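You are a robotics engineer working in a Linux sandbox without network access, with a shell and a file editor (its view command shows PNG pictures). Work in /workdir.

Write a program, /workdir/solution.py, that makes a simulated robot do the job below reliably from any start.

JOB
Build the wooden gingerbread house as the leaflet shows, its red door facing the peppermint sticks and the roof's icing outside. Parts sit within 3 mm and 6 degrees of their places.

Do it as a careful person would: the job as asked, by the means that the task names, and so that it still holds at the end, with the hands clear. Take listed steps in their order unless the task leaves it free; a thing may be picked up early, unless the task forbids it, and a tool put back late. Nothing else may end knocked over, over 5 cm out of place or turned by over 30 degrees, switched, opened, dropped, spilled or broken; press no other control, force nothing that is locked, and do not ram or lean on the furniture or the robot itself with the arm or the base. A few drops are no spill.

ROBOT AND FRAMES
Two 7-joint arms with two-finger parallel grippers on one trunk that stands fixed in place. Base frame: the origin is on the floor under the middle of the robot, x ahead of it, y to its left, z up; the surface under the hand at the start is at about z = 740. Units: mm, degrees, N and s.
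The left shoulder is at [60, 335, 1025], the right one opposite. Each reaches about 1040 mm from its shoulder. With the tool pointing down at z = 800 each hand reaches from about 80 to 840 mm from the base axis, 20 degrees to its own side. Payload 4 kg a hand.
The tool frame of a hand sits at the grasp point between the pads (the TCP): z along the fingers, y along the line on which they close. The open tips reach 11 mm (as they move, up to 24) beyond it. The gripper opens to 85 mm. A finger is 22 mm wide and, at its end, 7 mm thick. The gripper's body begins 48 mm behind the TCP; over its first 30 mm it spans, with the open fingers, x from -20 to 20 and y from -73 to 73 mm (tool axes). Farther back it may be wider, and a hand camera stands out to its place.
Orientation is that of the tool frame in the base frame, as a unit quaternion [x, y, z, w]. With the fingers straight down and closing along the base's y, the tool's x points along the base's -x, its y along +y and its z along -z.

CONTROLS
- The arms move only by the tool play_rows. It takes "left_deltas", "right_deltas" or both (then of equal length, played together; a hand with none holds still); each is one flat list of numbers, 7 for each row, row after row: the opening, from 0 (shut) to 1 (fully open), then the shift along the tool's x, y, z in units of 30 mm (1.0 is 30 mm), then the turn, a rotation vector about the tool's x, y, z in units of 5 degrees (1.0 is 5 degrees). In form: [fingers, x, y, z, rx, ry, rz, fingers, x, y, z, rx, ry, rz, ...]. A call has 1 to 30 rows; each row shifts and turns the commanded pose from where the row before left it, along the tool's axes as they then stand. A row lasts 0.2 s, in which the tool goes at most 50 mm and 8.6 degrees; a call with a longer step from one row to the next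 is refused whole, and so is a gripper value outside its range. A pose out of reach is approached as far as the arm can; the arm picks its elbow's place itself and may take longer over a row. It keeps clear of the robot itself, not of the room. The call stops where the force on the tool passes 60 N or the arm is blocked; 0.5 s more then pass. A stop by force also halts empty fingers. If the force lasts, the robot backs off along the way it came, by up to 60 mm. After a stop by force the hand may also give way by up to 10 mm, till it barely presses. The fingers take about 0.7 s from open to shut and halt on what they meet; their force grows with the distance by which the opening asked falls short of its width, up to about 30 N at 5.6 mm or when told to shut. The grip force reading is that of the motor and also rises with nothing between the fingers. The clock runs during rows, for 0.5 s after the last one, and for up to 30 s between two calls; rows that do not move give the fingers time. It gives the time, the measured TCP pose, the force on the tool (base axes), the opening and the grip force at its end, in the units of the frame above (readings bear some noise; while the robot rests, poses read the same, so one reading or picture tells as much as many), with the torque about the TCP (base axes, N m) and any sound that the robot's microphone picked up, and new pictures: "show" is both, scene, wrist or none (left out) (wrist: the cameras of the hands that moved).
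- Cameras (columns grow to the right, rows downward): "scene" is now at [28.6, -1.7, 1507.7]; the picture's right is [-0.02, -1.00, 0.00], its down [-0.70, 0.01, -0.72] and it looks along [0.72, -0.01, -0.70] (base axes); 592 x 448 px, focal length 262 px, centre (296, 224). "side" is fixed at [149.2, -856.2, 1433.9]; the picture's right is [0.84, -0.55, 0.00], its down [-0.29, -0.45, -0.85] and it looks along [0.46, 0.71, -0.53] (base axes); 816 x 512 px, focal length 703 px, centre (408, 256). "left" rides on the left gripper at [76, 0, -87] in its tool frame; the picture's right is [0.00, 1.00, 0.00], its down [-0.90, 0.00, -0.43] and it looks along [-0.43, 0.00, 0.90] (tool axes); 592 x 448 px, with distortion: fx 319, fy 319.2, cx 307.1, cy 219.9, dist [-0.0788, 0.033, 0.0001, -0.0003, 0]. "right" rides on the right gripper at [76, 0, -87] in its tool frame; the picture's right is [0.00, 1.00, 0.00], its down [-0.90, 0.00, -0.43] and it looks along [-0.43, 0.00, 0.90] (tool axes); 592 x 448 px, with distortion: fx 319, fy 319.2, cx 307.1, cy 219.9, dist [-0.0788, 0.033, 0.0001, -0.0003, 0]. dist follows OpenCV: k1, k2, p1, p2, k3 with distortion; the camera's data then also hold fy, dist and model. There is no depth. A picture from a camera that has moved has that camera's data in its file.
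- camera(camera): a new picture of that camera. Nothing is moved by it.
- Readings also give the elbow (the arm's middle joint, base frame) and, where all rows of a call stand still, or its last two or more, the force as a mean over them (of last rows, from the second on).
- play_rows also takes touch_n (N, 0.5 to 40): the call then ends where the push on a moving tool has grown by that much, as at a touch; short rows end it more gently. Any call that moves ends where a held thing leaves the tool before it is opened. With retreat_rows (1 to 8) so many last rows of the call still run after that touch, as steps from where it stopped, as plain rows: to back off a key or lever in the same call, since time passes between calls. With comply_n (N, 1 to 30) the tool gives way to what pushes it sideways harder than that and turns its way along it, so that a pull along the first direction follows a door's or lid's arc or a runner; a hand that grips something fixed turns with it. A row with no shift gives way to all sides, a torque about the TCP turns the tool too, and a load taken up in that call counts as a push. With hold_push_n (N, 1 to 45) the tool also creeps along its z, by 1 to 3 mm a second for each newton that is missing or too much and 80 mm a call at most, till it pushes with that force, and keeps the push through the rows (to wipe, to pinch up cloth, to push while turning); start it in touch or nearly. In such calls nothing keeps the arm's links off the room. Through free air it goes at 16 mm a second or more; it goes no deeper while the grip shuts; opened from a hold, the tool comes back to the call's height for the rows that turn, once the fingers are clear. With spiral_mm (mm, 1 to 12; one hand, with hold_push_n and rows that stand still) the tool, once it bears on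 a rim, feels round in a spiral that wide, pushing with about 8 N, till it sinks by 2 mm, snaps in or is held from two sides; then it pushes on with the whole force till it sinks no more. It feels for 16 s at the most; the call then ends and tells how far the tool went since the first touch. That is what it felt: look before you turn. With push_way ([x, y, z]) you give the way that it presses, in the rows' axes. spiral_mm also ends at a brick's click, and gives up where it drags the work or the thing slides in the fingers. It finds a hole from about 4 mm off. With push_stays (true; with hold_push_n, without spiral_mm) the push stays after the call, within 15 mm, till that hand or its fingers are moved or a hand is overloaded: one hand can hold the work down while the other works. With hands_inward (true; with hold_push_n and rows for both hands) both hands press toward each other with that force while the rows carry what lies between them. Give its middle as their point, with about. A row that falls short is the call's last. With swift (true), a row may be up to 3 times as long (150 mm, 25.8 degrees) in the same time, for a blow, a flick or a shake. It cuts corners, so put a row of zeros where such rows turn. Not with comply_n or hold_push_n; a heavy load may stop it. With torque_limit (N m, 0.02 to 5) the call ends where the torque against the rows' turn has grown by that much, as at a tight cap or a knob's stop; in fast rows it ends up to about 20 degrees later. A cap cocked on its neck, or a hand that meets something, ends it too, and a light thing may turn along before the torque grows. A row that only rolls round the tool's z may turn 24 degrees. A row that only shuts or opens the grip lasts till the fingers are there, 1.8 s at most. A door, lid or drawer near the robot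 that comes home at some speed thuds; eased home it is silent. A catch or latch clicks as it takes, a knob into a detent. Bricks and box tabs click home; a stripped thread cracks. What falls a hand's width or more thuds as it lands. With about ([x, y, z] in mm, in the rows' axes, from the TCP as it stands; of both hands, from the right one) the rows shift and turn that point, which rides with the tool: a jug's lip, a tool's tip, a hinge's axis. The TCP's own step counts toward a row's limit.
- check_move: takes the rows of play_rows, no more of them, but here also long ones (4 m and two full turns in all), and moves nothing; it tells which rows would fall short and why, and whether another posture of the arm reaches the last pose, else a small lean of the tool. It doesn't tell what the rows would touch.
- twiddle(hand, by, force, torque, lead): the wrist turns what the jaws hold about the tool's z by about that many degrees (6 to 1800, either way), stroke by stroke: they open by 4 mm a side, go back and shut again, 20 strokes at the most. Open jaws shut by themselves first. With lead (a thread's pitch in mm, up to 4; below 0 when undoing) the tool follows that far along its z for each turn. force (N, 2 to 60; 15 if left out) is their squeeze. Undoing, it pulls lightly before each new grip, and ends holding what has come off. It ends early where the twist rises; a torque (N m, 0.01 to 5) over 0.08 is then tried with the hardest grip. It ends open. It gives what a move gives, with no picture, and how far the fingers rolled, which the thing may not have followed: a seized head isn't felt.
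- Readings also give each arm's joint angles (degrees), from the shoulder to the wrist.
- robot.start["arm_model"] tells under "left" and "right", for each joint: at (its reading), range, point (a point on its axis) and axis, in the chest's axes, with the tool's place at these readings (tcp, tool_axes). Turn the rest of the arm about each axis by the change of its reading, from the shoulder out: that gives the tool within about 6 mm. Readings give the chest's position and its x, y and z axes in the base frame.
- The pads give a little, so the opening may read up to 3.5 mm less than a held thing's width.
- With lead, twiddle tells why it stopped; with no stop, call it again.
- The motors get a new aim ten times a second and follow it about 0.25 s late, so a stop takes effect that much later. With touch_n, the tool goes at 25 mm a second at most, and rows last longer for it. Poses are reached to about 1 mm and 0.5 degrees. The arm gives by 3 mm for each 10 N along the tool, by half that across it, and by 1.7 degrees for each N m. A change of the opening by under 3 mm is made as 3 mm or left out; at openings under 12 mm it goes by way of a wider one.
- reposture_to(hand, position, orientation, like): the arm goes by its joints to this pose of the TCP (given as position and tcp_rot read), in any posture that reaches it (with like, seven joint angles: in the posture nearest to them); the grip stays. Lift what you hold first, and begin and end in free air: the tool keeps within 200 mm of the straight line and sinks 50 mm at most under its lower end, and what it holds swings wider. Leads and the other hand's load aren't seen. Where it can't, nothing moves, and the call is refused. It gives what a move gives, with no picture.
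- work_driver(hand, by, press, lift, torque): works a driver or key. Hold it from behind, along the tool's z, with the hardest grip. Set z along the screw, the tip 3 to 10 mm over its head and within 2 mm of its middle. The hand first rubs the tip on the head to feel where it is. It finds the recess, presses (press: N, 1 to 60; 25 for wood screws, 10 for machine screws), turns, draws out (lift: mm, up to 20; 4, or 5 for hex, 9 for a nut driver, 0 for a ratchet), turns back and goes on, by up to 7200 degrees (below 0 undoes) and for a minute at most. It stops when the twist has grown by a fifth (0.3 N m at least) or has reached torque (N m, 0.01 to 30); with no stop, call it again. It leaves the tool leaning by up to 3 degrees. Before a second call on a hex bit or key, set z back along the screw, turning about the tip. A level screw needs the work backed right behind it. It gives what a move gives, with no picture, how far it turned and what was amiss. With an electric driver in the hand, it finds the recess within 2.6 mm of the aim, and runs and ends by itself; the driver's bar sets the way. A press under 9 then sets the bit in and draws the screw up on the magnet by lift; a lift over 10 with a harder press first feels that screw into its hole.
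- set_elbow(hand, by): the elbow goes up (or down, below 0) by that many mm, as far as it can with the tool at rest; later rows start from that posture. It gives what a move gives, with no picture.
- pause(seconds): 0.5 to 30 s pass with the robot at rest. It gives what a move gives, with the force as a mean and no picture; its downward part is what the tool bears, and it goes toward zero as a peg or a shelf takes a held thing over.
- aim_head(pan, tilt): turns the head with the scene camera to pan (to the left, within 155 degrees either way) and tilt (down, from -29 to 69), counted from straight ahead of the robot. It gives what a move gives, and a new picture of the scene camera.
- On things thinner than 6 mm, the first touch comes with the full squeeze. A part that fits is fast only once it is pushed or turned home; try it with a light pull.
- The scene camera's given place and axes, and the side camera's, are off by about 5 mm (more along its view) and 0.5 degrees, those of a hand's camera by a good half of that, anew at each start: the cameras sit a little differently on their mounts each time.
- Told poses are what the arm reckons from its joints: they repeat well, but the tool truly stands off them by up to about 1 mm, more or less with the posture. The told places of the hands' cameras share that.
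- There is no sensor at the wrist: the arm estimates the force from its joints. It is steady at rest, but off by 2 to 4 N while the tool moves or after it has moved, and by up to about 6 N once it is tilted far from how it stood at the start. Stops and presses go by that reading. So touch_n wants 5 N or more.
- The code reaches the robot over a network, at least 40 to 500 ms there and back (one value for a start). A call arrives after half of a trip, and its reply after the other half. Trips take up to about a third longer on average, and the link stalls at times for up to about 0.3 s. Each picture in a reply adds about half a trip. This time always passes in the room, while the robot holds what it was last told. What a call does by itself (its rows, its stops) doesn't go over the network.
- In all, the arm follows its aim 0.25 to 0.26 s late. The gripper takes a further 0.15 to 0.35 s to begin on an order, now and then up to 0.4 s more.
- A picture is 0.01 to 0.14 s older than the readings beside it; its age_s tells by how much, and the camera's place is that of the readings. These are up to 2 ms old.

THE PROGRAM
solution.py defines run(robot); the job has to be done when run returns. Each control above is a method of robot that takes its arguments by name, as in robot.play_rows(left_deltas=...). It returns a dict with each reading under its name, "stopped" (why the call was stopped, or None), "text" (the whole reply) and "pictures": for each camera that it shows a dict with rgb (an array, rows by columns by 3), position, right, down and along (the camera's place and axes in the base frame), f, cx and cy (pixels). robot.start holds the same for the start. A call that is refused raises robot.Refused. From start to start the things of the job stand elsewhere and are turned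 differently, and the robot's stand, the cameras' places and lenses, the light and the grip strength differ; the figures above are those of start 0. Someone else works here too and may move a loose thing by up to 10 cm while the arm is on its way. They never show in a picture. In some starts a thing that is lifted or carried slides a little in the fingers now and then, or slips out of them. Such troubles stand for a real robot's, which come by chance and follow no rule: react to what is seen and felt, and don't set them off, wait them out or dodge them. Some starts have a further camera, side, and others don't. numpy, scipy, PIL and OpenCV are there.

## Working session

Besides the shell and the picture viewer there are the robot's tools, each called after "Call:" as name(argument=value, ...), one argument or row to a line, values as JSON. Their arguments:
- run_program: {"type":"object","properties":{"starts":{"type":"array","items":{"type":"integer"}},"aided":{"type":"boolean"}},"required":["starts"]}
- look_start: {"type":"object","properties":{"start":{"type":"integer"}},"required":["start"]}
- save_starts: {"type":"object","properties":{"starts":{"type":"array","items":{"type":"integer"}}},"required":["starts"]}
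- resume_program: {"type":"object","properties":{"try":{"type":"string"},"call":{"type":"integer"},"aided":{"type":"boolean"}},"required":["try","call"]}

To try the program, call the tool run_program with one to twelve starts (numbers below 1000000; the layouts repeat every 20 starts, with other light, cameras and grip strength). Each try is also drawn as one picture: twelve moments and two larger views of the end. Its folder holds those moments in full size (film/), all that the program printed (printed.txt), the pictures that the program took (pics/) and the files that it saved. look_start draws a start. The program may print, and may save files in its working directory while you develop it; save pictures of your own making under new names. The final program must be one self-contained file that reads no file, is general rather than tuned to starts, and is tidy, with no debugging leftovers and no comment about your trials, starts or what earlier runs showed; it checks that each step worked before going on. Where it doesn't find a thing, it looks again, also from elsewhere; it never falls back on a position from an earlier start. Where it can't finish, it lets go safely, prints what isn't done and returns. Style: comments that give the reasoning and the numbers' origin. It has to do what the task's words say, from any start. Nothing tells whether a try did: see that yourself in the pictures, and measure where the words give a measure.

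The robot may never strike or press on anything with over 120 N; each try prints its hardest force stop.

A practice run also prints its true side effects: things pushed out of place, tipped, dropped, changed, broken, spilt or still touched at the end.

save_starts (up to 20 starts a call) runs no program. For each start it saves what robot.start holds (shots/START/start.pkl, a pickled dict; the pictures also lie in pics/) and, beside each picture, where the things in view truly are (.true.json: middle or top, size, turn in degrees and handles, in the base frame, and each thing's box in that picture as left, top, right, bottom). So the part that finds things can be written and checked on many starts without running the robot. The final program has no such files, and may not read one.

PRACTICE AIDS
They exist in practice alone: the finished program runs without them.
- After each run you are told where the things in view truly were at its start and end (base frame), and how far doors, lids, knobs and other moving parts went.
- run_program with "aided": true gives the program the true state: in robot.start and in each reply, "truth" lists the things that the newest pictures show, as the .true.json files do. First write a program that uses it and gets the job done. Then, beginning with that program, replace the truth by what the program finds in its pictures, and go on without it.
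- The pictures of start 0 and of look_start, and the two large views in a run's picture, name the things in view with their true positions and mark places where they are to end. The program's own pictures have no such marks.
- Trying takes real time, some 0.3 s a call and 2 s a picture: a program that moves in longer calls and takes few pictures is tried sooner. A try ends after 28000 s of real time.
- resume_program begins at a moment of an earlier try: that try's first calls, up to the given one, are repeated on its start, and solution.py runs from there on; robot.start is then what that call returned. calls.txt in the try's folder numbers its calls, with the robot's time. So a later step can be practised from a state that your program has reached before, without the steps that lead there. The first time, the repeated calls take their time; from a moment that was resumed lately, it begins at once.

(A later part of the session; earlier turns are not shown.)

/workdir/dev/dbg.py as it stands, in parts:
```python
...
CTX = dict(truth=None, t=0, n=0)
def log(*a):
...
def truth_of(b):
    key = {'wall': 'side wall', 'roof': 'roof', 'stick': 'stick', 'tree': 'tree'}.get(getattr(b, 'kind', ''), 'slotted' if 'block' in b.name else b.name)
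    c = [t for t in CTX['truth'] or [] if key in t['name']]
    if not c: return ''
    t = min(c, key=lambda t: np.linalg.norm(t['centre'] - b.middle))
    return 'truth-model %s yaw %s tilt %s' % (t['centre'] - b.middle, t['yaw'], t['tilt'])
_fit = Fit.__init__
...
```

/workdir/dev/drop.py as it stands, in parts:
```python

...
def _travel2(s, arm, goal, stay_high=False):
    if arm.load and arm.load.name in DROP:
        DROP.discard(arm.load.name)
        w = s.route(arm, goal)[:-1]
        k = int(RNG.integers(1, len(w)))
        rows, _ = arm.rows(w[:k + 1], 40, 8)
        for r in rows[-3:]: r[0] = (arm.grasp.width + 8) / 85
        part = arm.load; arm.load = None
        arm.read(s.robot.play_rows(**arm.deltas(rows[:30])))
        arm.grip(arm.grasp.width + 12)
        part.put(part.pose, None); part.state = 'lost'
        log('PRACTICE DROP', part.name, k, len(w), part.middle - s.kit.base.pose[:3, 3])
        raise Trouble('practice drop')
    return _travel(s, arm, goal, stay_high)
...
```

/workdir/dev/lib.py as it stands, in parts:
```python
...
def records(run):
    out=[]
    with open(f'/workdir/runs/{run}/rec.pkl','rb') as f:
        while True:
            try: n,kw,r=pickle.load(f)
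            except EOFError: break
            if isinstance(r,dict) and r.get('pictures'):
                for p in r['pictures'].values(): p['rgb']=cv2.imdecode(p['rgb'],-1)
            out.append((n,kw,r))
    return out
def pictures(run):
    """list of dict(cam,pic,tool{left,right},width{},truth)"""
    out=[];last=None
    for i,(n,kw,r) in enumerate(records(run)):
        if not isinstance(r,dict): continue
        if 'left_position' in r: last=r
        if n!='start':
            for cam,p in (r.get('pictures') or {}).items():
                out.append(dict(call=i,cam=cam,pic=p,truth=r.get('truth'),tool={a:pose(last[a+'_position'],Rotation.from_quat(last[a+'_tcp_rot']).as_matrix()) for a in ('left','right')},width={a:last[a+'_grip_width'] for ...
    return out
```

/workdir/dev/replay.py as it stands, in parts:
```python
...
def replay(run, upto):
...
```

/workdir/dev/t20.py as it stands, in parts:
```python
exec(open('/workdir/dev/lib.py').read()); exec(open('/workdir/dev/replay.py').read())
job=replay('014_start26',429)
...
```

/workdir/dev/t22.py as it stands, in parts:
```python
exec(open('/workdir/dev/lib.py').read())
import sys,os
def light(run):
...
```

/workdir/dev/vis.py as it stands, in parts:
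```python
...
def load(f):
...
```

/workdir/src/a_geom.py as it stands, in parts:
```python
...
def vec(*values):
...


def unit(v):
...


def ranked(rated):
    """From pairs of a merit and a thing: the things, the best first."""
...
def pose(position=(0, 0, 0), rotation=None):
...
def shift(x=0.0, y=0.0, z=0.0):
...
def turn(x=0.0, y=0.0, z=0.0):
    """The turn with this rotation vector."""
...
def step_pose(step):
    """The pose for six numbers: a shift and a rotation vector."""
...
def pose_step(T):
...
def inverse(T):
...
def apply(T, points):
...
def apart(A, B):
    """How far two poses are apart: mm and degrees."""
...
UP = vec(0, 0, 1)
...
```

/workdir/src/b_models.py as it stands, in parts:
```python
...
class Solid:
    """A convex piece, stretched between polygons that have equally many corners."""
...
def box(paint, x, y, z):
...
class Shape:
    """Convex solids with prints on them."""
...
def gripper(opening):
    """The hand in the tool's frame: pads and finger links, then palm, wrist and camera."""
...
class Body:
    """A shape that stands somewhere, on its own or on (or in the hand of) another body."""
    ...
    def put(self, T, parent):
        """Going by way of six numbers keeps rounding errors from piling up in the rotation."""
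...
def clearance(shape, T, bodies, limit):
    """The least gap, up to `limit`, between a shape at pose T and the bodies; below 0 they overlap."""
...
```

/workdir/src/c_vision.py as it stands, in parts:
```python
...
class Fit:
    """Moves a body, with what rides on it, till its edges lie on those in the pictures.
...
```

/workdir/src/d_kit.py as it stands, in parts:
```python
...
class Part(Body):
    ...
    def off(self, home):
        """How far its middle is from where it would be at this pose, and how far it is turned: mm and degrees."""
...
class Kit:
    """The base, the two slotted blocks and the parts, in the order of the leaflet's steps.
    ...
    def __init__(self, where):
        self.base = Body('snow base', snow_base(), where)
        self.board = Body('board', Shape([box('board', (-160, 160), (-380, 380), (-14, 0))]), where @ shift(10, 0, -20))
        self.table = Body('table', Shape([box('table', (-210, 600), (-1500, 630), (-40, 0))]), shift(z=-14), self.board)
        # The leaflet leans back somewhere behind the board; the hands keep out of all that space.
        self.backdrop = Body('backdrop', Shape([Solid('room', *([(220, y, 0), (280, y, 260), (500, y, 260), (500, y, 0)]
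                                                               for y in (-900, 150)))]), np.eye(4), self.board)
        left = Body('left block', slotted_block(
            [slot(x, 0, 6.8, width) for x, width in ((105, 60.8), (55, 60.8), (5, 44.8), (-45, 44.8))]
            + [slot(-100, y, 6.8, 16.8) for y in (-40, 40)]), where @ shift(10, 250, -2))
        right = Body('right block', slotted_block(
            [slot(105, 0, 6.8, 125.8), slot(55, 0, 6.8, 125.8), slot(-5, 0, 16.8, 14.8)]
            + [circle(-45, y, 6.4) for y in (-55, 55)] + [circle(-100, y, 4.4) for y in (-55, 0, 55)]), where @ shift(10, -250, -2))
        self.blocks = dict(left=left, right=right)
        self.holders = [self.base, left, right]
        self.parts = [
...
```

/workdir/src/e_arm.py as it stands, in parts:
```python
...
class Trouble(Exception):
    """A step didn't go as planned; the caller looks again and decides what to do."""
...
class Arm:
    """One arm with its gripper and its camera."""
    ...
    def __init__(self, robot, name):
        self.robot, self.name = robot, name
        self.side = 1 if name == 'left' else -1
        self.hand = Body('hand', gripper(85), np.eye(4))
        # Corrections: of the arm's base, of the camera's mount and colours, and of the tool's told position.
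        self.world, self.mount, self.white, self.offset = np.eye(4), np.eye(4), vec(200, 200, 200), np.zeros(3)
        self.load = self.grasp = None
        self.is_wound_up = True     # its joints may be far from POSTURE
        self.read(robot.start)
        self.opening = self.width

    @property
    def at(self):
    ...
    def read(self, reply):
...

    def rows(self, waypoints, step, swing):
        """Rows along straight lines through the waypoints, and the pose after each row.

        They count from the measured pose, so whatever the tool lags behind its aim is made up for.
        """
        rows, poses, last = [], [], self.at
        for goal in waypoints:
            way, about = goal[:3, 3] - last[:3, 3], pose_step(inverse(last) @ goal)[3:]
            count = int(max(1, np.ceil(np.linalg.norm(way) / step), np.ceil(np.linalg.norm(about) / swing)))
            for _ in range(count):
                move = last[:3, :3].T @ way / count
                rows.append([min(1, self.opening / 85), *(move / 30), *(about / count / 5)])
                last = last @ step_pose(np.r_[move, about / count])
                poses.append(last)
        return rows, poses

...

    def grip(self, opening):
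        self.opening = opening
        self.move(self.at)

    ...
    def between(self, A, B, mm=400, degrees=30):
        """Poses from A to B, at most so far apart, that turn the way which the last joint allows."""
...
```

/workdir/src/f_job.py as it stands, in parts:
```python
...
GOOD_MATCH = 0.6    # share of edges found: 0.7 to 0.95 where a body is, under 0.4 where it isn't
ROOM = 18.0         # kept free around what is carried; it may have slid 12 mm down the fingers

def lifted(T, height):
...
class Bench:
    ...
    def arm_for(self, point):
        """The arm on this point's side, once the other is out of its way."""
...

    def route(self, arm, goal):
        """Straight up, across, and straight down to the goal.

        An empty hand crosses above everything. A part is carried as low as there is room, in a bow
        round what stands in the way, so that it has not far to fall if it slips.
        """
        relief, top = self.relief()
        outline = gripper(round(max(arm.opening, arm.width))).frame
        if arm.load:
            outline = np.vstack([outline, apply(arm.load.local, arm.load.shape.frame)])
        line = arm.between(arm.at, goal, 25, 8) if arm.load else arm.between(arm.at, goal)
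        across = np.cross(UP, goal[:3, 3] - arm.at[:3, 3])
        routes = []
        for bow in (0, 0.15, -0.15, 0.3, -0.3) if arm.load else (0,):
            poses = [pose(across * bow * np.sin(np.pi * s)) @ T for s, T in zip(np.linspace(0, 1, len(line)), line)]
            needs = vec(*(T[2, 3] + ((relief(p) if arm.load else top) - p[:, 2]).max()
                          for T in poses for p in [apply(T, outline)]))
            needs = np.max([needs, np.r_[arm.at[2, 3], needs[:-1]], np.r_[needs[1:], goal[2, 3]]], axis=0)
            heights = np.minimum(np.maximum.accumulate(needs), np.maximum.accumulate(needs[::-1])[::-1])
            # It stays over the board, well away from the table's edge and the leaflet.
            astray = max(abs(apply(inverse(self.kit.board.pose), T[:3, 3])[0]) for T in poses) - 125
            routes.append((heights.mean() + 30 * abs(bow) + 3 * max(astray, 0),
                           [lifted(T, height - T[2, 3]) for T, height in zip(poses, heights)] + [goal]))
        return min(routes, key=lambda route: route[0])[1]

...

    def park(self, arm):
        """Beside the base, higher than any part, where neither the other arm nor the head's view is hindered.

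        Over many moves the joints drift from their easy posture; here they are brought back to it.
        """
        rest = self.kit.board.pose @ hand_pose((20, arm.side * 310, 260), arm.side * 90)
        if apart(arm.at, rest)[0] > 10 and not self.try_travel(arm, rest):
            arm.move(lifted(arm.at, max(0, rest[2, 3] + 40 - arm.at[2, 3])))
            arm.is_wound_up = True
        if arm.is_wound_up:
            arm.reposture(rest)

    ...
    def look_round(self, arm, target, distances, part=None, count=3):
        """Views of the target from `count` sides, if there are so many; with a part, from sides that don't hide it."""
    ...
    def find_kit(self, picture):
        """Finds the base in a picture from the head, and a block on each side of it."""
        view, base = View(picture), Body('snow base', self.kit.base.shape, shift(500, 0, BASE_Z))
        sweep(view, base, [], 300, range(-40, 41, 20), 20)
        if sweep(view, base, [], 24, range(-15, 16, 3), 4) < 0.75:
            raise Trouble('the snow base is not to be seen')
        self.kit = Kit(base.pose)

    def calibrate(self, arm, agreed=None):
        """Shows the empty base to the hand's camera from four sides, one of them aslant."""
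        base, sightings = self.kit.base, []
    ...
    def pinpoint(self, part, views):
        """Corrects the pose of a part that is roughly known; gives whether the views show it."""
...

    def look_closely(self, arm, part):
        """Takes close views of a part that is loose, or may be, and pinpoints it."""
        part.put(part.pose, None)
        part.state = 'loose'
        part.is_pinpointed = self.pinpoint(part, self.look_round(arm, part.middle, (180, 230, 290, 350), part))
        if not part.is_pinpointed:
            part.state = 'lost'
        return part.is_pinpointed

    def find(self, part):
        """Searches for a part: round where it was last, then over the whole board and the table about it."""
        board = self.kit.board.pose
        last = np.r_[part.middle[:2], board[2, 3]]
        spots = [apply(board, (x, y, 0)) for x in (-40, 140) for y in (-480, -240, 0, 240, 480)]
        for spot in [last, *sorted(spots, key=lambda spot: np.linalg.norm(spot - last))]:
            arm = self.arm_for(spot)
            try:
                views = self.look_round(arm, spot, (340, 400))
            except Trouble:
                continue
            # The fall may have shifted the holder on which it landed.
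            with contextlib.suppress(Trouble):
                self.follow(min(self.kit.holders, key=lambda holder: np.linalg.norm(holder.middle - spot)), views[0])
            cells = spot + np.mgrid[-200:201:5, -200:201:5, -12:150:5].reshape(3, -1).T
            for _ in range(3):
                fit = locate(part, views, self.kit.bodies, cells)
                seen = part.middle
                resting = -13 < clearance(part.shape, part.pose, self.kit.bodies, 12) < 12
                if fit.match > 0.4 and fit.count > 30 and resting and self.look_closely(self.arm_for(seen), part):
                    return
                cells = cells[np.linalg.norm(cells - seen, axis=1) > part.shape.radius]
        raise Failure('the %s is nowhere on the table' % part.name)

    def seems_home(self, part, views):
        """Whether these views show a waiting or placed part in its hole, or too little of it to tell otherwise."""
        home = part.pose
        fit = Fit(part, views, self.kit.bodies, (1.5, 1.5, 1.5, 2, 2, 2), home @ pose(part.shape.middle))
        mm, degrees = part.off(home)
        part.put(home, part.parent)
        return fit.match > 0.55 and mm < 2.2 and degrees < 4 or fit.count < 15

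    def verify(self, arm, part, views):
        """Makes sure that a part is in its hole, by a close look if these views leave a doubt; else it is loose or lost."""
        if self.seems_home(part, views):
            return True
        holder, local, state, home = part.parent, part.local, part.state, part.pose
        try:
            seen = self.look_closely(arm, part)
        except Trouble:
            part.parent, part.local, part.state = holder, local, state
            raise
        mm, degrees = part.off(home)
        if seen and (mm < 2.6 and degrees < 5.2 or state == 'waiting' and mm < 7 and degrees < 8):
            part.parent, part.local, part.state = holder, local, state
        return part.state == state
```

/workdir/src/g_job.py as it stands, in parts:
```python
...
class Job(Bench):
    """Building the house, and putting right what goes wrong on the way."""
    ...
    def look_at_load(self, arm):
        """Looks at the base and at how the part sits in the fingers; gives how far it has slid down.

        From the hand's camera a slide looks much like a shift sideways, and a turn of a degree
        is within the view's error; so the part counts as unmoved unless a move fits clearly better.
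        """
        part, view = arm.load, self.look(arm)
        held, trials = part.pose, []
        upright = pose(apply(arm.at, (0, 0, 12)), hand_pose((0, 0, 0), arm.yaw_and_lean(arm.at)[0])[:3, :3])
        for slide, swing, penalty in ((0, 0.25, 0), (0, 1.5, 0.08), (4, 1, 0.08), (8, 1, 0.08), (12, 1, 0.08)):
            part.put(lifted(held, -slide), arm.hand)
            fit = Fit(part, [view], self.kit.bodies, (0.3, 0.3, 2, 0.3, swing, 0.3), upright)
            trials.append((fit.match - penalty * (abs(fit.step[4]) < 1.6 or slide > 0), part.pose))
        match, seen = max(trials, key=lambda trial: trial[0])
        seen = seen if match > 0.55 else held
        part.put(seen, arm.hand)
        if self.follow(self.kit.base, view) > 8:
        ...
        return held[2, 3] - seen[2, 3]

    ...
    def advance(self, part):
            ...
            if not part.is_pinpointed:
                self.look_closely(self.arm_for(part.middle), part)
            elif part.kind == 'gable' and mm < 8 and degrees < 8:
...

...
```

View /workdir/v/a.png

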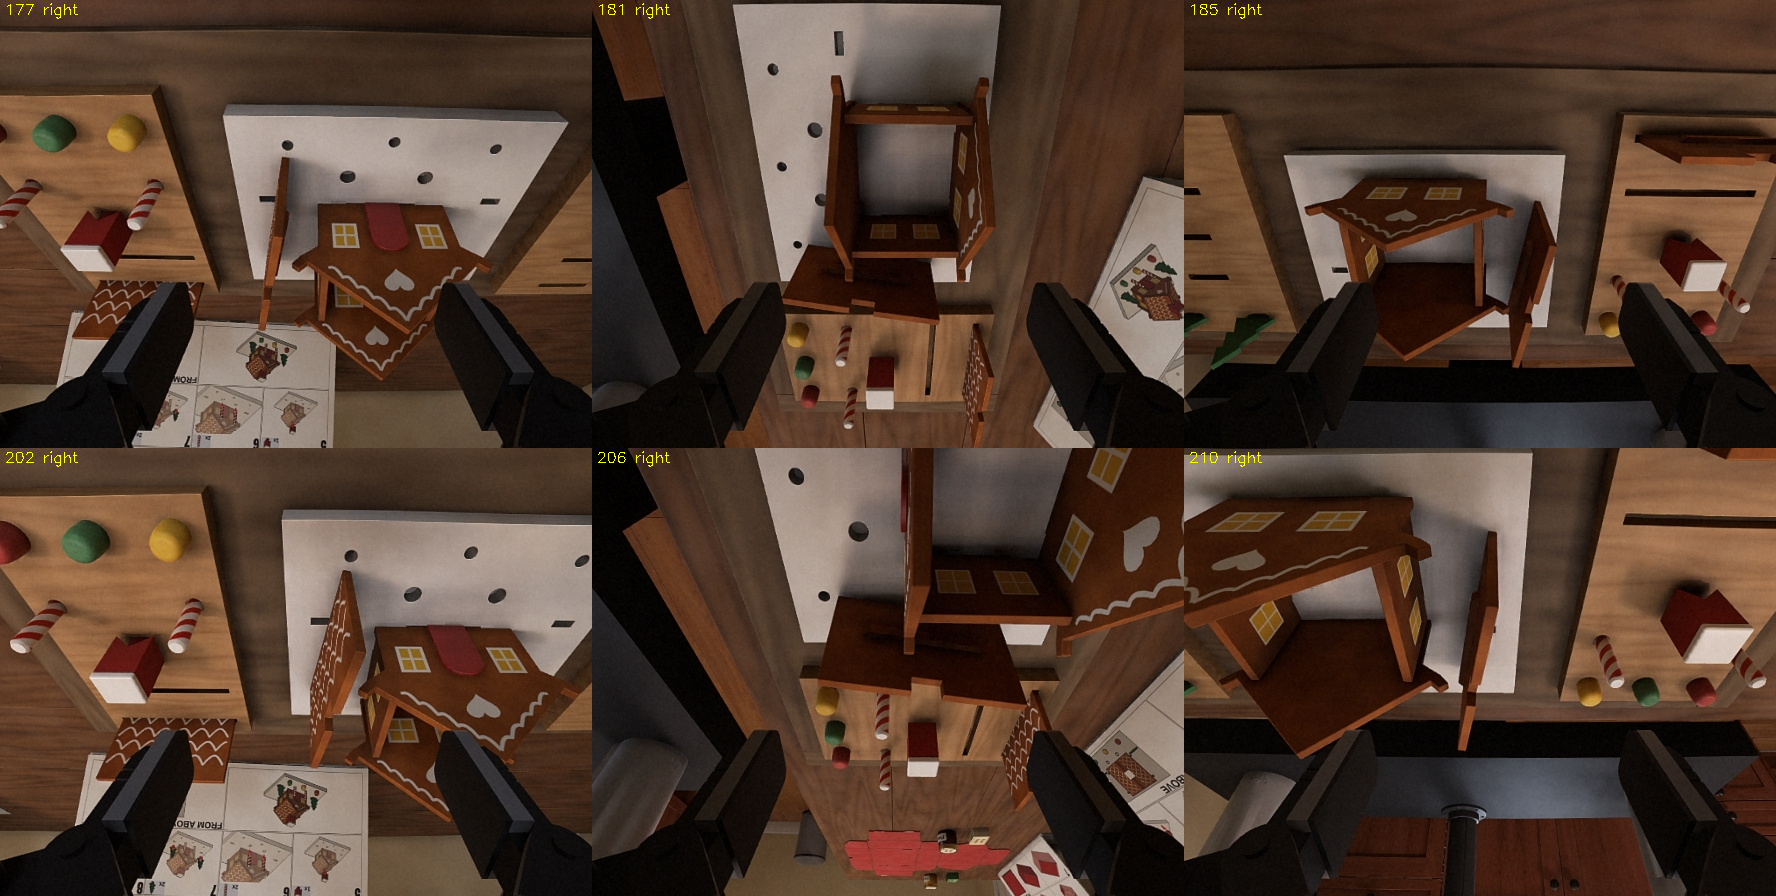

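View /workdir/v/b.png

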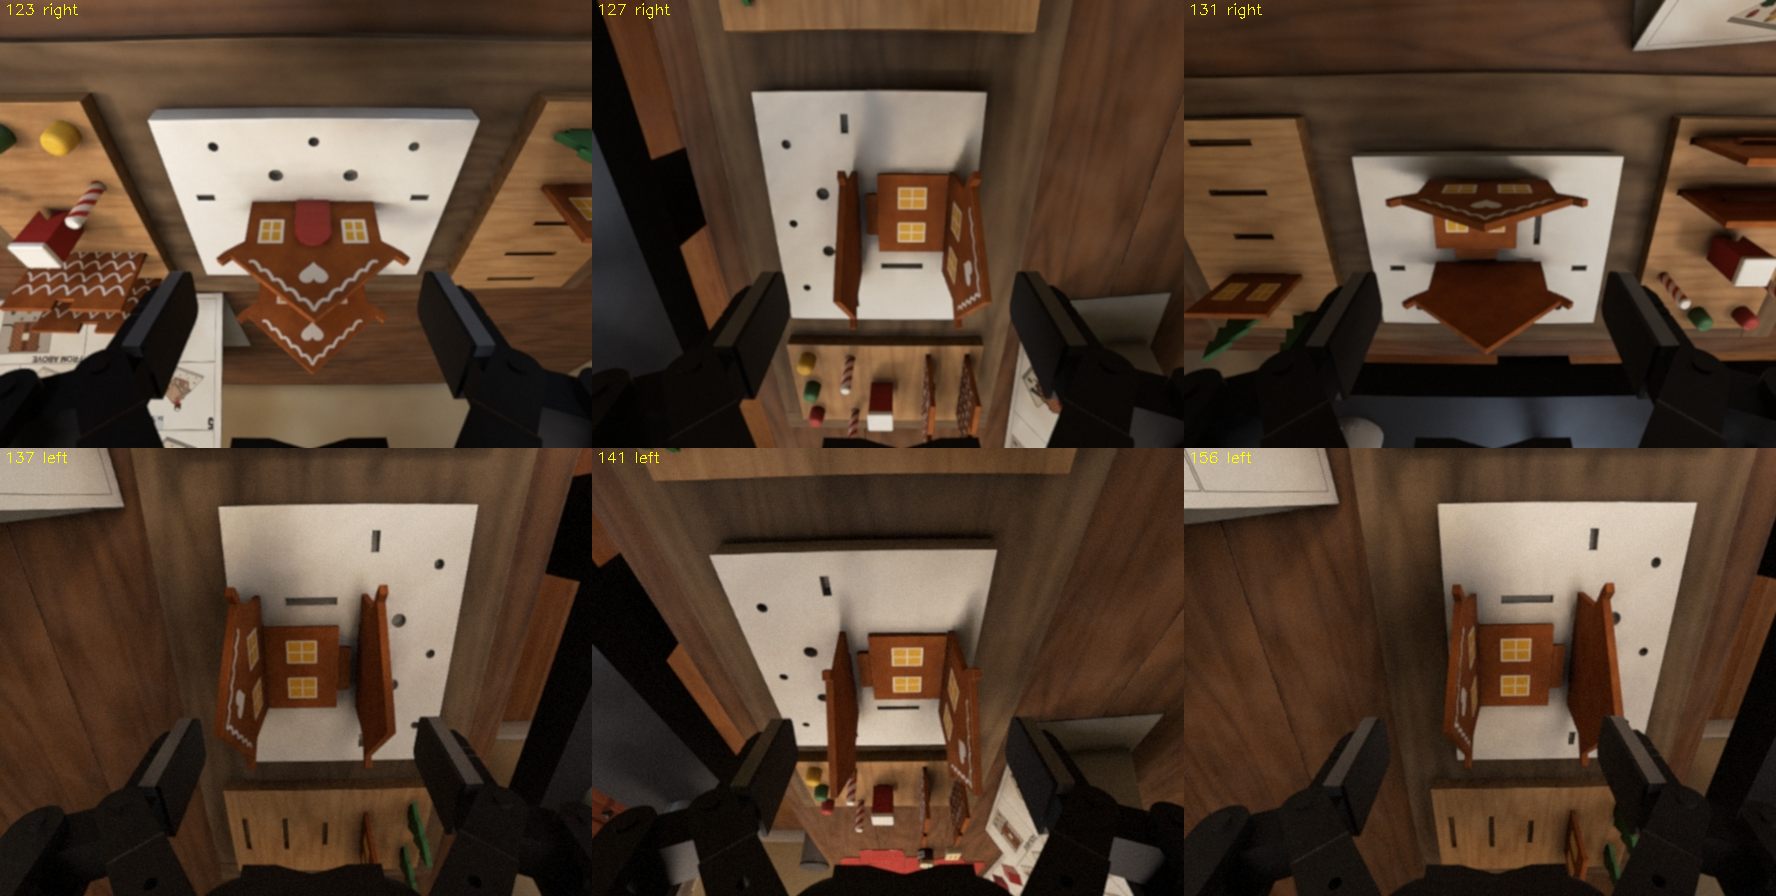

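```bash
cd /workdir && cat > dev/mksmp.py <<'E'
# mksmp.py run... : writes runs/RUN/locs.pkl, the situations in which a loose part was searched for
exec(open('/workdir/dev/lib.py').read()); exec(open('/workdir/dev/replay.py').read())
import sys,re
for run in sys.argv[1:]:
    job=replay(run,44); R=job.robot.R; L=open(f'runs/{run}/log.txt').read().split('\n')
    out=[]; start=None; seen=set(); order=[p.name for p in job.kit.parts]; placed=set()
    for l in L:
        m=re.match(r'\[(\d+) \d+\] +(.*)',l)
        if not m: continue
        c,t=int(m[1]),m[2]
        if t.startswith('verify'): placed.add(t.split(' ',2)[2])
        if t.startswith('find '): start=(c,'far')
        if t.startswith('look_closely'): start=(c,'close')
        if t.startswith('best') and start and c>start[0]:
            name=t[5:t.index(' match')]; vs=[]; last=None; truth=[]
            for k in range(start[0],c+1):
                n,kw,r=R[k]
                if isinstance(r,dict) and 'left_position' in r: last=r
                if n=='camera' and k>start[0]:
                    a=job.left if kw['camera']=='left' else job.right
                    hands=[(b.world@pose(last[b.name+'_position'],Rotation.from_quat(last[b.name+'_tcp_rot']).as_matrix()),last[b.name+'_grip_width']) for b in job.arms]
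                    vs.append((r['pictures'][a.name],a.mount,a.white,a.world,hands)); truth+=r['truth'] or []
            if sum(o['name']==name and o['kind']==start[1] for o in out)<2:
                out.append(dict(run=run,call=c,name=name,kind=start[1],views=vs,base=job.kit.base.pose,placed=set(placed)-{name},truth=truth))
            start=None
    pickle.dump(out,open(f'runs/{run}/locs.pkl','wb')); print(run,[(o['name'],o['kind'],len(o['views'])) for o in out])
E
python dev/mksmp.py 015_start40 015_start41 015_start42 015_start43 015_start44 015_start45; grep -h "best\|PRACTICE" runs/015_start4[014]/log.txt | sed 's/truth-model/tm/; s/  */ /g; s/\[ /[/g; s/ \]/]/g; s/match //' | awk '{if ($1!=last && last!="") print prev; last=$1; prev=$0} END{print prev}' | cut -c1-140
```

```text
015_start40 [('window gable', 'far', 3), ('window gable', 'close', 3), ('right wall', 'far', 3), ('right wall', 'close', 3), ('right wall', 'close', 3), ('window gable', 'close', 3), ('chimney', 'far', 3), ('chimney', 'close', 3), ('chimney', 'close', 3)]
015_start41 [('right wall', 'close', 3), ('left roof panel', 'far', 3), ('left roof panel', 'close', 3), ('right wall', 'close', 1), ('left stick', 'far', 3), ('left stick', 'close', 3), ('right stick', 'far', 3), ('right stick', 'close', 3), ('yellow gumdrop', 'far', 3), ('yellow gumdrop', 'close', 3)]
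015_start42 [('left wall', 'close', 3), ('right wall', 'close', 1), ('right wall', 'close', 1)]
015_start43 [('window gable', 'close', 3), ('right wall', 'far', 3), ('right wall', 'close', 2), ('right wall', 'close', 3)]
015_start44 [('door gable', 'far', 3), ('door gable', 'close', 3), ('right wall', 'far', 3), ('right wall', 'close', 3), ('right wall', 'close', 1), ('right tree', 'far', 3), ('right tree', 'close', 3), ('green gumdrop', 'far', 3), ('green gumdrop', 'close', 3), ('green gumdrop', 'close', 3)]
015_start45 [('door gable', 'close', 3), ('right roof panel', 'far', 3), ('right roof panel', 'close', 3), ('right roof panel', 'close', 3)]
[55 84] PRACTICE DROP window gable 6 12 [92.57 113.61 82.42]
[67 100] best window gable 0.78 n 1173 at [590.67 133.04 776.71] tilt 91 tm [-0.67 -1.04 0.29] yaw -124.0 tilt 91
[79 119] best window gable 0.85 n 2121 at [590.45 133.02 777.23] tilt 91 tm [-0.45 -1.02 -0.23] yaw -124.0 tilt 91
[97 153] best window gable 0.89 n 517 at [452.65 -118.1 883.13] tilt 45 tm [0.35 -0.9 -0.13] yaw -1.0 tilt 45
[164 248] PRACTICE DROP right wall 10 14 [26.6 18.51 161.73]
[176 265] best right wall 0.90 n 390 at [531.29 39.57 777.88] tilt 89 tm [-0.29 -0.57 -0.88] yaw -91.0 tilt 90
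[188 282] best right wall 0.92 n 620 at [530.88 39.91 777.15] tilt 90 tm [0.12 -0.91 -0.15] yaw -91.0 tilt 90
[206 312] best right wall 0.91 n 682 at [530.7 42.94 776.79] tilt 90 tm [0.3 -0.94 0.21] yaw -91.0 tilt 90
[225 349] best right wall 0.90 n 726 at [530.05 44.38 776.78] tilt 90 tm [-0.05 -1.38 0.22] yaw -91.0 tilt 90
[243 381] best right wall 0.80 n 862 at [454.6 -117.72 885.2] tilt 89 tm [0.4 -1.28 0.8] yaw -90.0 tilt 90
[269 421] best right wall 0.53 n 499 at [452.39 139.95 886.89] tilt 46 tm [0.61 1.05 -0.89] yaw -34.0 tilt 46
[348 537] best window gable 0.87 n 1266 at [579.47 1.71 826.98] tilt 6 tm [0.53 -1.71 0.02] yaw 90.0 tilt 6
[440 682] best right wall 1.00 n 215 at [528.65 -49.04 800.87] tilt 0 tm [0.35 -0.96 0.13] yaw 0.0 tilt 0
[451 703] PRACTICE DROP chimney 4 13 [11.88 -166.37 56.72]
[463 720] best chimney 0.95 n 267 at [505.7 -195.03 803.66] tilt 0 tm [-0.7 -1.97 0.34] yaw -92.0 tilt 0
[475 737] best chimney 0.89 n 456 at [505.46 -195.23 803.26] tilt 0 tm [-0.46 -1.77 0.74] yaw -92.0 tilt 0
[510 792] best chimney 0.83 n 403 at [531.55 0.92 901.] tilt 1 tm [0.45 -0.92 1.] yaw -90.0 tilt 0
[102 144] best right wall 0.77 n 806 at [414.98 250.19 799.2] tilt 0 tm [-0.98 -0.19 -0.2] yaw -90.0 tilt 0
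[197 281] PRACTICE DROP left roof panel 5 13 [115.47 -123.23 65.06]
[209 298] best left roof panel 0.77 n 607 at [525.21 -92.23 772.16] tilt 76 tm [-0.21 -0.77 -0.16] yaw -113.0 tilt 75
[221 315] best left roof panel 0.71 n 625 at [524.88 -92.31 772.52] tilt 75 tm [0.12 -0.69 -0.52] yaw -113.0 tilt 75
[239 348] best left roof panel 0.69 n 317 at [354.57 -127.21 925.97] tilt 90 tm [0.43 0.21 0.03] yaw -90.0 tilt 90
[268 380] best left roof panel 0.86 n 208 at [353.69 -125.71 903.11] tilt 66 tm [0.31 -1.29 1.89] yaw -89.0 tilt 65
[317 450] best right wall 1.00 n 213 at [428.55 -50.03 801.07] tilt 1 tm [0.45 0.03 -0.07] yaw -180.0 tilt 0
[351 503] PRACTICE DROP left stick 10 13 [-71.26 -4.71 50.24]
[363 517] best left stick 0.87 n 135 at [327.65 -13.21 776.62] tilt 91 tm [0.35 2.21 3.38] yaw -17.0 tilt 90
[376 543] best left stick 0.87 n 308 at [327.32 -12.24 780.12] tilt 90 tm [0.68 1.24 -0.12] yaw -17.0 tilt 90
[394 578] best left stick 0.87 n 272 at [353.23 -125.57 944.19] tilt 42 tm [-0.23 0.57 0.81] yaw 14.0 tilt 43
[439 642] PRACTICE DROP right stick 5 13 [-45.49 -192.83 47.96]
[451 658] best right stick 0.79 n 322 at [367.74 -211.42 777.97] tilt 90 tm [0.26 0.42 0.03] yaw -18.0 tilt 90
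[463 677] best right stick 0.77 n 521 at [367.97 -210.78 777.72] tilt 90 tm [0.03 -0.22 0.28] yaw -18.0 tilt 90
[482 715] best right stick 0.91 n 286 at [353.56 133.62 945.12] tilt 39 tm [0.44 0.38 -0.12] yaw -49.0 tilt 39
[606 896] PRACTICE DROP yellow gumdrop 11 13 [-92.08 -15.72 33.5]
[618 910] best yellow gumdrop 0.96 n 127 at [307.56 -47.97 790.31] tilt 2 tm [-0.56 -0.03 -0.31] yaw -24.0 tilt 0
[630 928] best yellow gumdrop 0.93 n 149 at [307.63 -47.85 790.14] tilt 1 tm [-0.63 -0.15 -0.14] yaw -24.0 tilt 0
[74 109] PRACTICE DROP door gable 3 12 [41.39 181.6 134.03]
[86 126] best door gable 0.76 n 583 at [417.41 206.84 826.88] tilt 30 tm [-0.41 0.16 1.12] yaw -93.0 tilt 30
[98 144] best door gable 0.77 n 694 at [417.05 206.67 827.08] tilt 30 tm [-0.05 0.33 0.92] yaw -93.0 tilt 30
[135 208] PRACTICE DROP right wall 8 14 [22.97 65.18 162.98]
[147 224] best right wall 0.90 n 622 at [448.21 88.23 776.95] tilt 90 tm [-0.21 -0.23 0.05] yaw -132.0 tilt 90
[159 240] best right wall 0.90 n 894 at [448.12 87.91 776.93] tilt 90 tm [-0.12 0.09 0.07] yaw -132.0 tilt 90
[198 286] best right wall 0.54 n 532 at [353.87 129.76 902.21] tilt 45 tm [0.13 1.24 0.79] yaw -168.0 tilt 46
[330 484] best right wall 1.00 n 209 at [428.72 -50.59 801.03] tilt 1 tm [0.28 0.59 -0.03] yaw 0.0 tilt 0
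[451 657] PRACTICE DROP right tree 8 18 [-61.39 102.27 90.84]
[463 673] best right tree 0.86 n 328 at [331.14 135.5 784.52] tilt 83 tm [-0.14 0.5 0.48] yaw -89.0 tilt 83
[475 691] best right tree 0.86 n 444 at [330.68 135.6 784.24] tilt 83 tm [0.32 0.4 0.76] yaw -89.0 tilt 83
[493 721] best right tree 0.88 n 105 at [354.27 134.75 925.25] tilt 45 tm [0.73 1.25 0.75] yaw -90.0 tilt 46
[592 858] PRACTICE DROP green gumdrop 8 13 [-90.09 -201.31 34.13]
[604 874] best green gumdrop 0.88 n 106 at [307.8 -225.59 782.88] tilt 93 tm [0.2 0.59 0.12] yaw 98.0 tilt 94
[617 894] best green gumdrop 0.82 n 110 at [307.52 -225.6 782.95] tilt 93 tm [93.48 44.6 0.05] yaw -73.0 tilt 94
[630 917] best green gumdrop 0.85 n 113 at [307.63 -225.67 782.75] tilt 93 tm [93.37 44.67 0.25] yaw -73.0 tilt 94
[643 940] best green gumdrop 0.00 n 0 at [309.35 -211.45 759.04] tilt 143 tm [91.65 30.45 23.96] yaw -73.0 tilt 94
[656 956] best green gumdrop 0.78 n 144 at [400.66 -181.1 782.63] tilt 93 tm [0.34 0.1 0.37] yaw -73.0 tilt 94
[668 975] best green gumdrop 0.71 n 214 at [400.46 -181.27 782.59] tilt 92 tm [0.54 0.27 0.41] yaw -73.0 tilt 94
[686 1011] best green gumdrop 0.52 n 123 at [354.08 -125.49 923.65] tilt 46 tm [0.92 0.49 0.35] yaw -165.0 tilt 48
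```

```bash
cd /workdir && cat > dev/ed.py <<'E'
def sub(f,a,b):
    f='/workdir/'+f; s=open(f).read(); assert s.count(a)==1,(f,a,s.count(a)); open(f,'w').write(s.replace(a,b))
def cut(f,a,z,b):
    """replaces from a up to (not including) z"""
    f='/workdir/'+f; s=open(f).read(); assert s.count(a)==1,(f,a,s.count(a)); i=s.index(a); j=s.index(z,i+len(a)) if z else len(s); open(f,'w').write(s[:i]+b+s[j:])
A,B,C,D,E,F,G=('src/'+n for n in ('a_geom.py','b_models.py','c_vision.py','d_kit.py','e_arm.py','f_job.py','g_job.py'))
E
python - <<'EOF'
exec(open('/workdir/dev/ed.py').read())
cut(D,"        # The leaflet leans back","        left = Body(",'''        # The leaflets lean back somewhere behind the board, and a wall runs along the table's left end.
        leaflets = Solid('room', *([(220, y, 0), (280, y, 260), (500, y, 260), (500, y, 0)] for y in (-900, 150)))
        self.backdrop = Body('backdrop', Shape([leaflets, box('room', (-900, 600), (630, 700), (-40, 1200))]), np.eye(4), self.board)
''')
sub(E,'''        self.is_wound_up = True     # its joints may be far from POSTURE
''','''        self.is_wound_up = True     # its joints may be far from POSTURE
        self.backdrop = None        # what the elbow has to keep off
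        self.model = robot.start['arm_model'][name]
        self.chest = pose(robot.start['chest position'], np.transpose(robot.start['chest axes']))
''')
cut(E,"    def rows(self, waypoints","    def grip(",'''    def steps(self, waypoints, step, swing):
        """Poses along straight lines through the waypoints, at most `step` mm and `swing` degrees apart."""
        poses = [self.at]
        for goal in waypoints:
            way, about = goal[:3, 3] - poses[-1][:3, 3], pose_step(inverse(poses[-1]) @ goal)[3:]
            count = int(max(1, np.ceil(np.linalg.norm(way) / step), np.ceil(np.linalg.norm(about) / swing)))
            poses += [pose(share * way) @ poses[-1] @ turn(*share * about) for share in np.arange(1, count + 1) / count]
        return poses[1:]

    def deltas(self, poses):
        """One row to each pose. They count from the measured pose, which makes up for what the tool lags behind."""
        steps = (pose_step(inverse(A) @ B) for A, B in zip([self.at, *poses], poses))
        return {self.name + '_deltas': [float(value) for step in steps
                                        for value in (min(1, self.opening / 85), *step[:3] / 30, *step[3:] / 5)]}

    def can_follow(self, waypoints, then=()):
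        poses = self.steps([*waypoints[::-(len(waypoints) // 12 + 1)][::-1], *then], 400, 80)
        return 'would fall short' not in self.robot.check_move(**self.deltas(poses[:30]))['text']

    def linkage(self, joints):
        """At these joint angles: a point on each joint's axis, the axes, and the tool's pose."""
        T, points, axes = self.chest, [], []
        for point, axis, angle in zip(np.array(self.model['point']), np.array(self.model['axis']), joints - self.model['at']):
            points.append(apply(T, point))
            axes.append(T[:3, :3] @ axis)
            T = T @ pose(point) @ turn(*axis * angle) @ pose(-point)
        return np.array(points), np.array(axes), T @ pose(self.model['tcp'], np.transpose(self.model['tool_axes']))

    def elbow_gaps(self, poses):
        """How far the elbow is from the backdrop, now and at each pose. The arm turns its joints
        as little as it can, so a pseudo-inverse foretells the elbow's place to a few mm."""
        joints = self.joints
        points, axes, tool = self.linkage(joints)
        elbows = [points[3]]
        for goal in poses:
            for _ in range(2):
                miss = pose_step(inverse(tool) @ goal).reshape(2, 3) @ tool[:3, :3].T
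                rates = np.c_[np.radians(np.cross(axes, tool[:3, 3] - points)), axes].T
                joints = joints + np.clip(np.linalg.pinv(rates) @ miss.ravel(), -20, 20)
                points, axes, tool = self.linkage(joints)
            elbows.append(points[3])
        return self.backdrop.shape.heights(apply(inverse(self.backdrop.pose), elbows))

    def safe_stretch(self, poses):
        """As many of the poses as leave the elbow room; where there are none, the elbow is first swung up and in."""
        for _ in range(4):
            gaps = self.elbow_gaps(poses)
            # The elbow is 55 mm in radius; where it is too near already, it may at least go no nearer.
            tight = np.flatnonzero(gaps[1:] < min(90, gaps[0] - 3))
            if not len(tight) or tight[0] > 0:
                return poses[:tight[0]] if len(tight) else poses
            self.read(self.robot.set_elbow(hand=self.name, by=40))
        raise Trouble('the %s elbow would meet the wall' % self.name)

    def move(self, *waypoints, step=40.0, swing=7.5, touch=None):
        """Goes through the waypoints. With `touch` (N) it stops at a touch and then gives True."""
        poses, options = self.steps(waypoints, step, swing), dict(touch_n=touch) if touch else {}
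        while poses:
            stretch = self.safe_stretch(poses[:30])
            stopped = self.read(self.robot.play_rows(**self.deltas(stretch), **options))['stopped']
            self.is_wound_up |= self.joints[1] < 12
            if stopped and "row's line" in stopped:
                return True
            mm, degrees = apart(self.at, stretch[-1])
            if stopped or mm > 15 or degrees > 5:
                raise Trouble(stopped or 'the %s hand fell short of its aim' % self.name)
            # What it lags is made up for in a row of its own, lest the next one grow too long.
            poses = poses[len(stretch):] and [stretch[-1], *poses[len(stretch):]][mm < 4 and degrees < 1:]
        return False

''')
cut(F,"    def route(self, arm, goal):","    def park(",'''    def routes(self, arm, goal):
        """Ways to the goal, the best first: straight up, across, and straight down.

        An empty hand crosses above everything. A part is carried as low as there is room, in a bow
        round what stands in the way, so that it has not far to fall if it slips.
        """
        relief, top = self.relief()
        outline = gripper(round(max(arm.opening, arm.width))).frame
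        if arm.load:
            outline = np.vstack([outline, apply(arm.load.local, arm.load.shape.frame)])
        line = arm.between(arm.at, goal, 25, 7.5) if arm.load else arm.between(arm.at, goal)
        across = np.cross(UP, goal[:3, 3] - arm.at[:3, 3])
        rated = []
        for bow in (0, 0.15, -0.15, 0.3, -0.3) if arm.load else (0,):
            poses = [pose(across * bow * np.sin(np.pi * s)) @ T for s, T in zip(np.linspace(0, 1, len(line)), line)]
            needs = vec(*(T[2, 3] + ((relief(p) if arm.load else top) - p[:, 2]).max()
                          for T in poses for p in [apply(T, outline)]))
            needs = np.max([needs, np.r_[arm.at[2, 3], needs[:-1]], np.r_[needs[1:], goal[2, 3]]], axis=0)
            heights = np.minimum(np.maximum.accumulate(needs), np.maximum.accumulate(needs[::-1])[::-1])
            # It stays over the board, well away from the table's edge and the leaflet.
            astray = max(abs(apply(inverse(self.kit.board.pose), T[:3, 3])[0]) for T in poses) - 125
            rated.append((-heights.mean() - 30 * abs(bow) - 3 * max(astray, 0),
                          [lifted(T, height - T[2, 3]) for T, height in zip(poses, heights)] + [goal]))
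        return ranked(rated)

    def try_travel(self, arm, goal, stay_high=False, then=()):
        """Goes to the goal, or to above it, if the arm can get there and on through the poses `then`."""
        other = self.other(arm)
        obstacles = [body for body in (other.hand, other.load, self.kit.backdrop) if body]
        hand = gripper(round(max(arm.opening, arm.width)))
        least = min(12, clearance(hand, arm.at, obstacles, 13) - 1)
        for waypoints in self.routes(arm, goal):
            if (all(clearance(hand, T, obstacles, 12) >= least for T in arm.steps(waypoints, 50, 20))
                    and arm.can_follow(waypoints, then)):
                # A part that slips from a slow hand doesn't roll far.
                arm.move(*waypoints[:-1] if stay_high else waypoints, step=22 if arm.load else 40)
                return True
        return False

    def travel(self, arm, goal, stay_high=False):
        """Like try_travel, but if need be it starts afresh from the easy posture."""
        if not self.try_travel(arm, goal, stay_high):
            arm.is_wound_up = True
            self.park(arm)
            if not self.try_travel(arm, goal, stay_high):
                raise Trouble('the %s hand cannot get there' % arm.name)

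''')
sub(F,'''        self.kit = Kit(base.pose)
''','''        self.kit = Kit(base.pose)
        for arm in self.arms:
            arm.backdrop = self.kit.backdrop
''')
sub(F,"ROOM = 18.0         # kept free around what is carried; it may have slid 12 mm down the fingers","ROOM = 22.0         # kept free around what is carried; it may have slid 16 mm down the fingers")
cut(G,"        upright = pose(apply(arm.at, (0, 0, 12))","        match, seen = max(",'''        across = arm.at[:3, 1]
        down = unit(np.cross(np.cross(across, -UP), across))        # the steepest way along the pads
        frame = pose(apply(arm.at, (0, 0, 12)), np.c_[np.cross(across, down), across, down])
        for slide, swing, penalty in ((0, 0.25, 0), (0, 1.5, 0.08), (4, 1, 0.08), (8, 1, 0.08), (12, 1, 0.08), (16, 1, 0.08)):
            part.put(pose(slide * down) @ held, arm.hand)
            fit = Fit(part, [view], self.kit.bodies, (0.3, 0.3, 2, 0.3, swing, 0.3), frame)
            trials.append((fit.match - penalty * (abs(fit.step[4]) < 1.6 or slide > 0), part.pose))
''')
cut(F,"    def look_closely(self","    def find(",'''    def close_views(self, arm, part):
        return self.look_round(arm, part.middle, (180, 230, 290, 350), part)

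    def look_closely(self, part, views):
        """Pinpoints a part that is loose, or may be."""
        part.put(part.pose, None)
        part.state = 'loose'
        part.is_pinpointed = self.pinpoint(part, views)
        if not part.is_pinpointed:
            part.state = 'lost'
        return part.is_pinpointed

''')
sub(F,"resting and self.look_closely(self.arm_for(seen), part):","resting and self.look_closely(part, self.close_views(self.arm_for(seen), part)):")
cut(F,"        if self.seems_home(part, views):\n            return True","        mm, degrees = part.off(home)\n        if seen",'''        if self.seems_home(part, views) or self.seems_home(part, views := self.close_views(arm, part)):
            return True
        holder, local, state, home = part.parent, part.local, part.state, part.pose
        seen = self.look_closely(part, views)
''')
sub(G,"self.look_closely(self.arm_for(part.middle), part)","self.look_closely(part, self.close_views(self.arm_for(part.middle), part))")
s=open('dev/drop.py').read().replace("s.route(arm, goal)[:-1]","s.routes(arm, goal)[0][:-1]").replace('''        rows, _ = arm.rows(w[:k + 1], 40, 8)
        for r in rows[-3:]: r[0] = (arm.grasp.width + 8) / 85
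''','''        poses = arm.steps(w[:k + 1], 22, 7.5)
        if len(poses) > 25: arm.move(*poses[:-25], step=23); poses = poses[-25:]
        d = arm.deltas(poses); rows = d[arm.name + '_deltas']
        for r in range(max(0, len(rows) - 21), len(rows), 7): rows[r] = (arm.grasp.width + 8) / 85
''').replace("**arm.deltas(rows[:30])","**d")
open('dev/drop.py','w').write(s)
EOF
grep -n "\.rows(" src/*.py; cat >> dev/dbg.py <<'E'
SAMPLES = []
def _hook(name, kind):
    f = getattr(Job, name)
    def g(s, *a, **k):
        views = f(s, *a, **k)
        part = a[3] if len(a) > 3 else CTX.get('sought')
        if part is not None and sum(o['name'] == part.name for o in SAMPLES) < 4:
            SAMPLES.append(dict(call=CTX['n'], name=part.name, kind='close' if len(a) > 3 else 'far', calls=[v.call for v in views],
                                cal=(a[0].mount, a[0].white, a[0].world), cam=a[0].name,
                                hands=[[(h.pose, w) for h, w in zip(v.hands, v.widths)] for v in views],
                                bodies=[(b.name, b.pose, getattr(b, 'state', None)) for b in (s.kit.board, *s.kit.holders, *s.kit.parts)]))
            pickle.dump(SAMPLES, open('locs2.pkl', 'wb'))
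        return views
    setattr(Job, name, g)
_hook('look_round', '')
_look = Job.look
def _look2(s, arm):
    v = _look(s, arm); v.call = CTX['n']; v.widths = [a.width for a in s.arms]; return v
Job.look = _look2
_find = Job.find
def _find2(s, part):
    CTX['sought'] = part
    try: return _find(s, part)
    finally: CTX['sought'] = None
Job.find = _find2
_safe = Arm.safe_stretch
def _safe2(s, poses):
    n = CTX['n']; r = _safe(s, poses)
    if len(r) < len(poses) or CTX['n'] > n: log('ELBOW', s.name, len(r), len(poses), 'raised', CTX['n'] - n, 'gaps', s.elbow_gaps(poses)[[0, -1]], s.joints)
    return r
Arm.safe_stretch = _safe2
E
dev/mk.sh dev/rec.py dev/dbg.py
cat > dev/t24.py <<'E'
__name__='x'
exec(open('/workdir/dev/t22.py').read())
R=light('015_start44')
class Rb: start=R[0][2]
job=Job(Rb()); job.kit=Kit(shift(399,0,774)); a=job.left; a.backdrop=job.kit.backdrop
a.read(R[168][2]); rows=np.array(R[171][1]['left_deltas']).reshape(-1,7); P=[a.at]
for r in rows: P.append(P[-1]@step_pose(np.r_[r[1:4]*30,r[4:]*5]))
t=time.time(); print(a.elbow_gaps(P[1:]).round(), time.time()-t, a.linkage(a.joints)[0][3], R[168][2]['left_elbow'], apart(a.linkage(a.joints)[2],a.at))
E
python dev/t24.py
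```

```text
1956 solution.py
[224. 222. 221. 220. 219. 219. 190. 161. 131. 102.  72.  43.  15. -12. -12.] 0.009424448013305664 [ 391.62  406.13 1272.58] [392.1, 406.0, 1273.1] (np.float64(0.3002927724940196), np.float64(0.09667859884523153))
```

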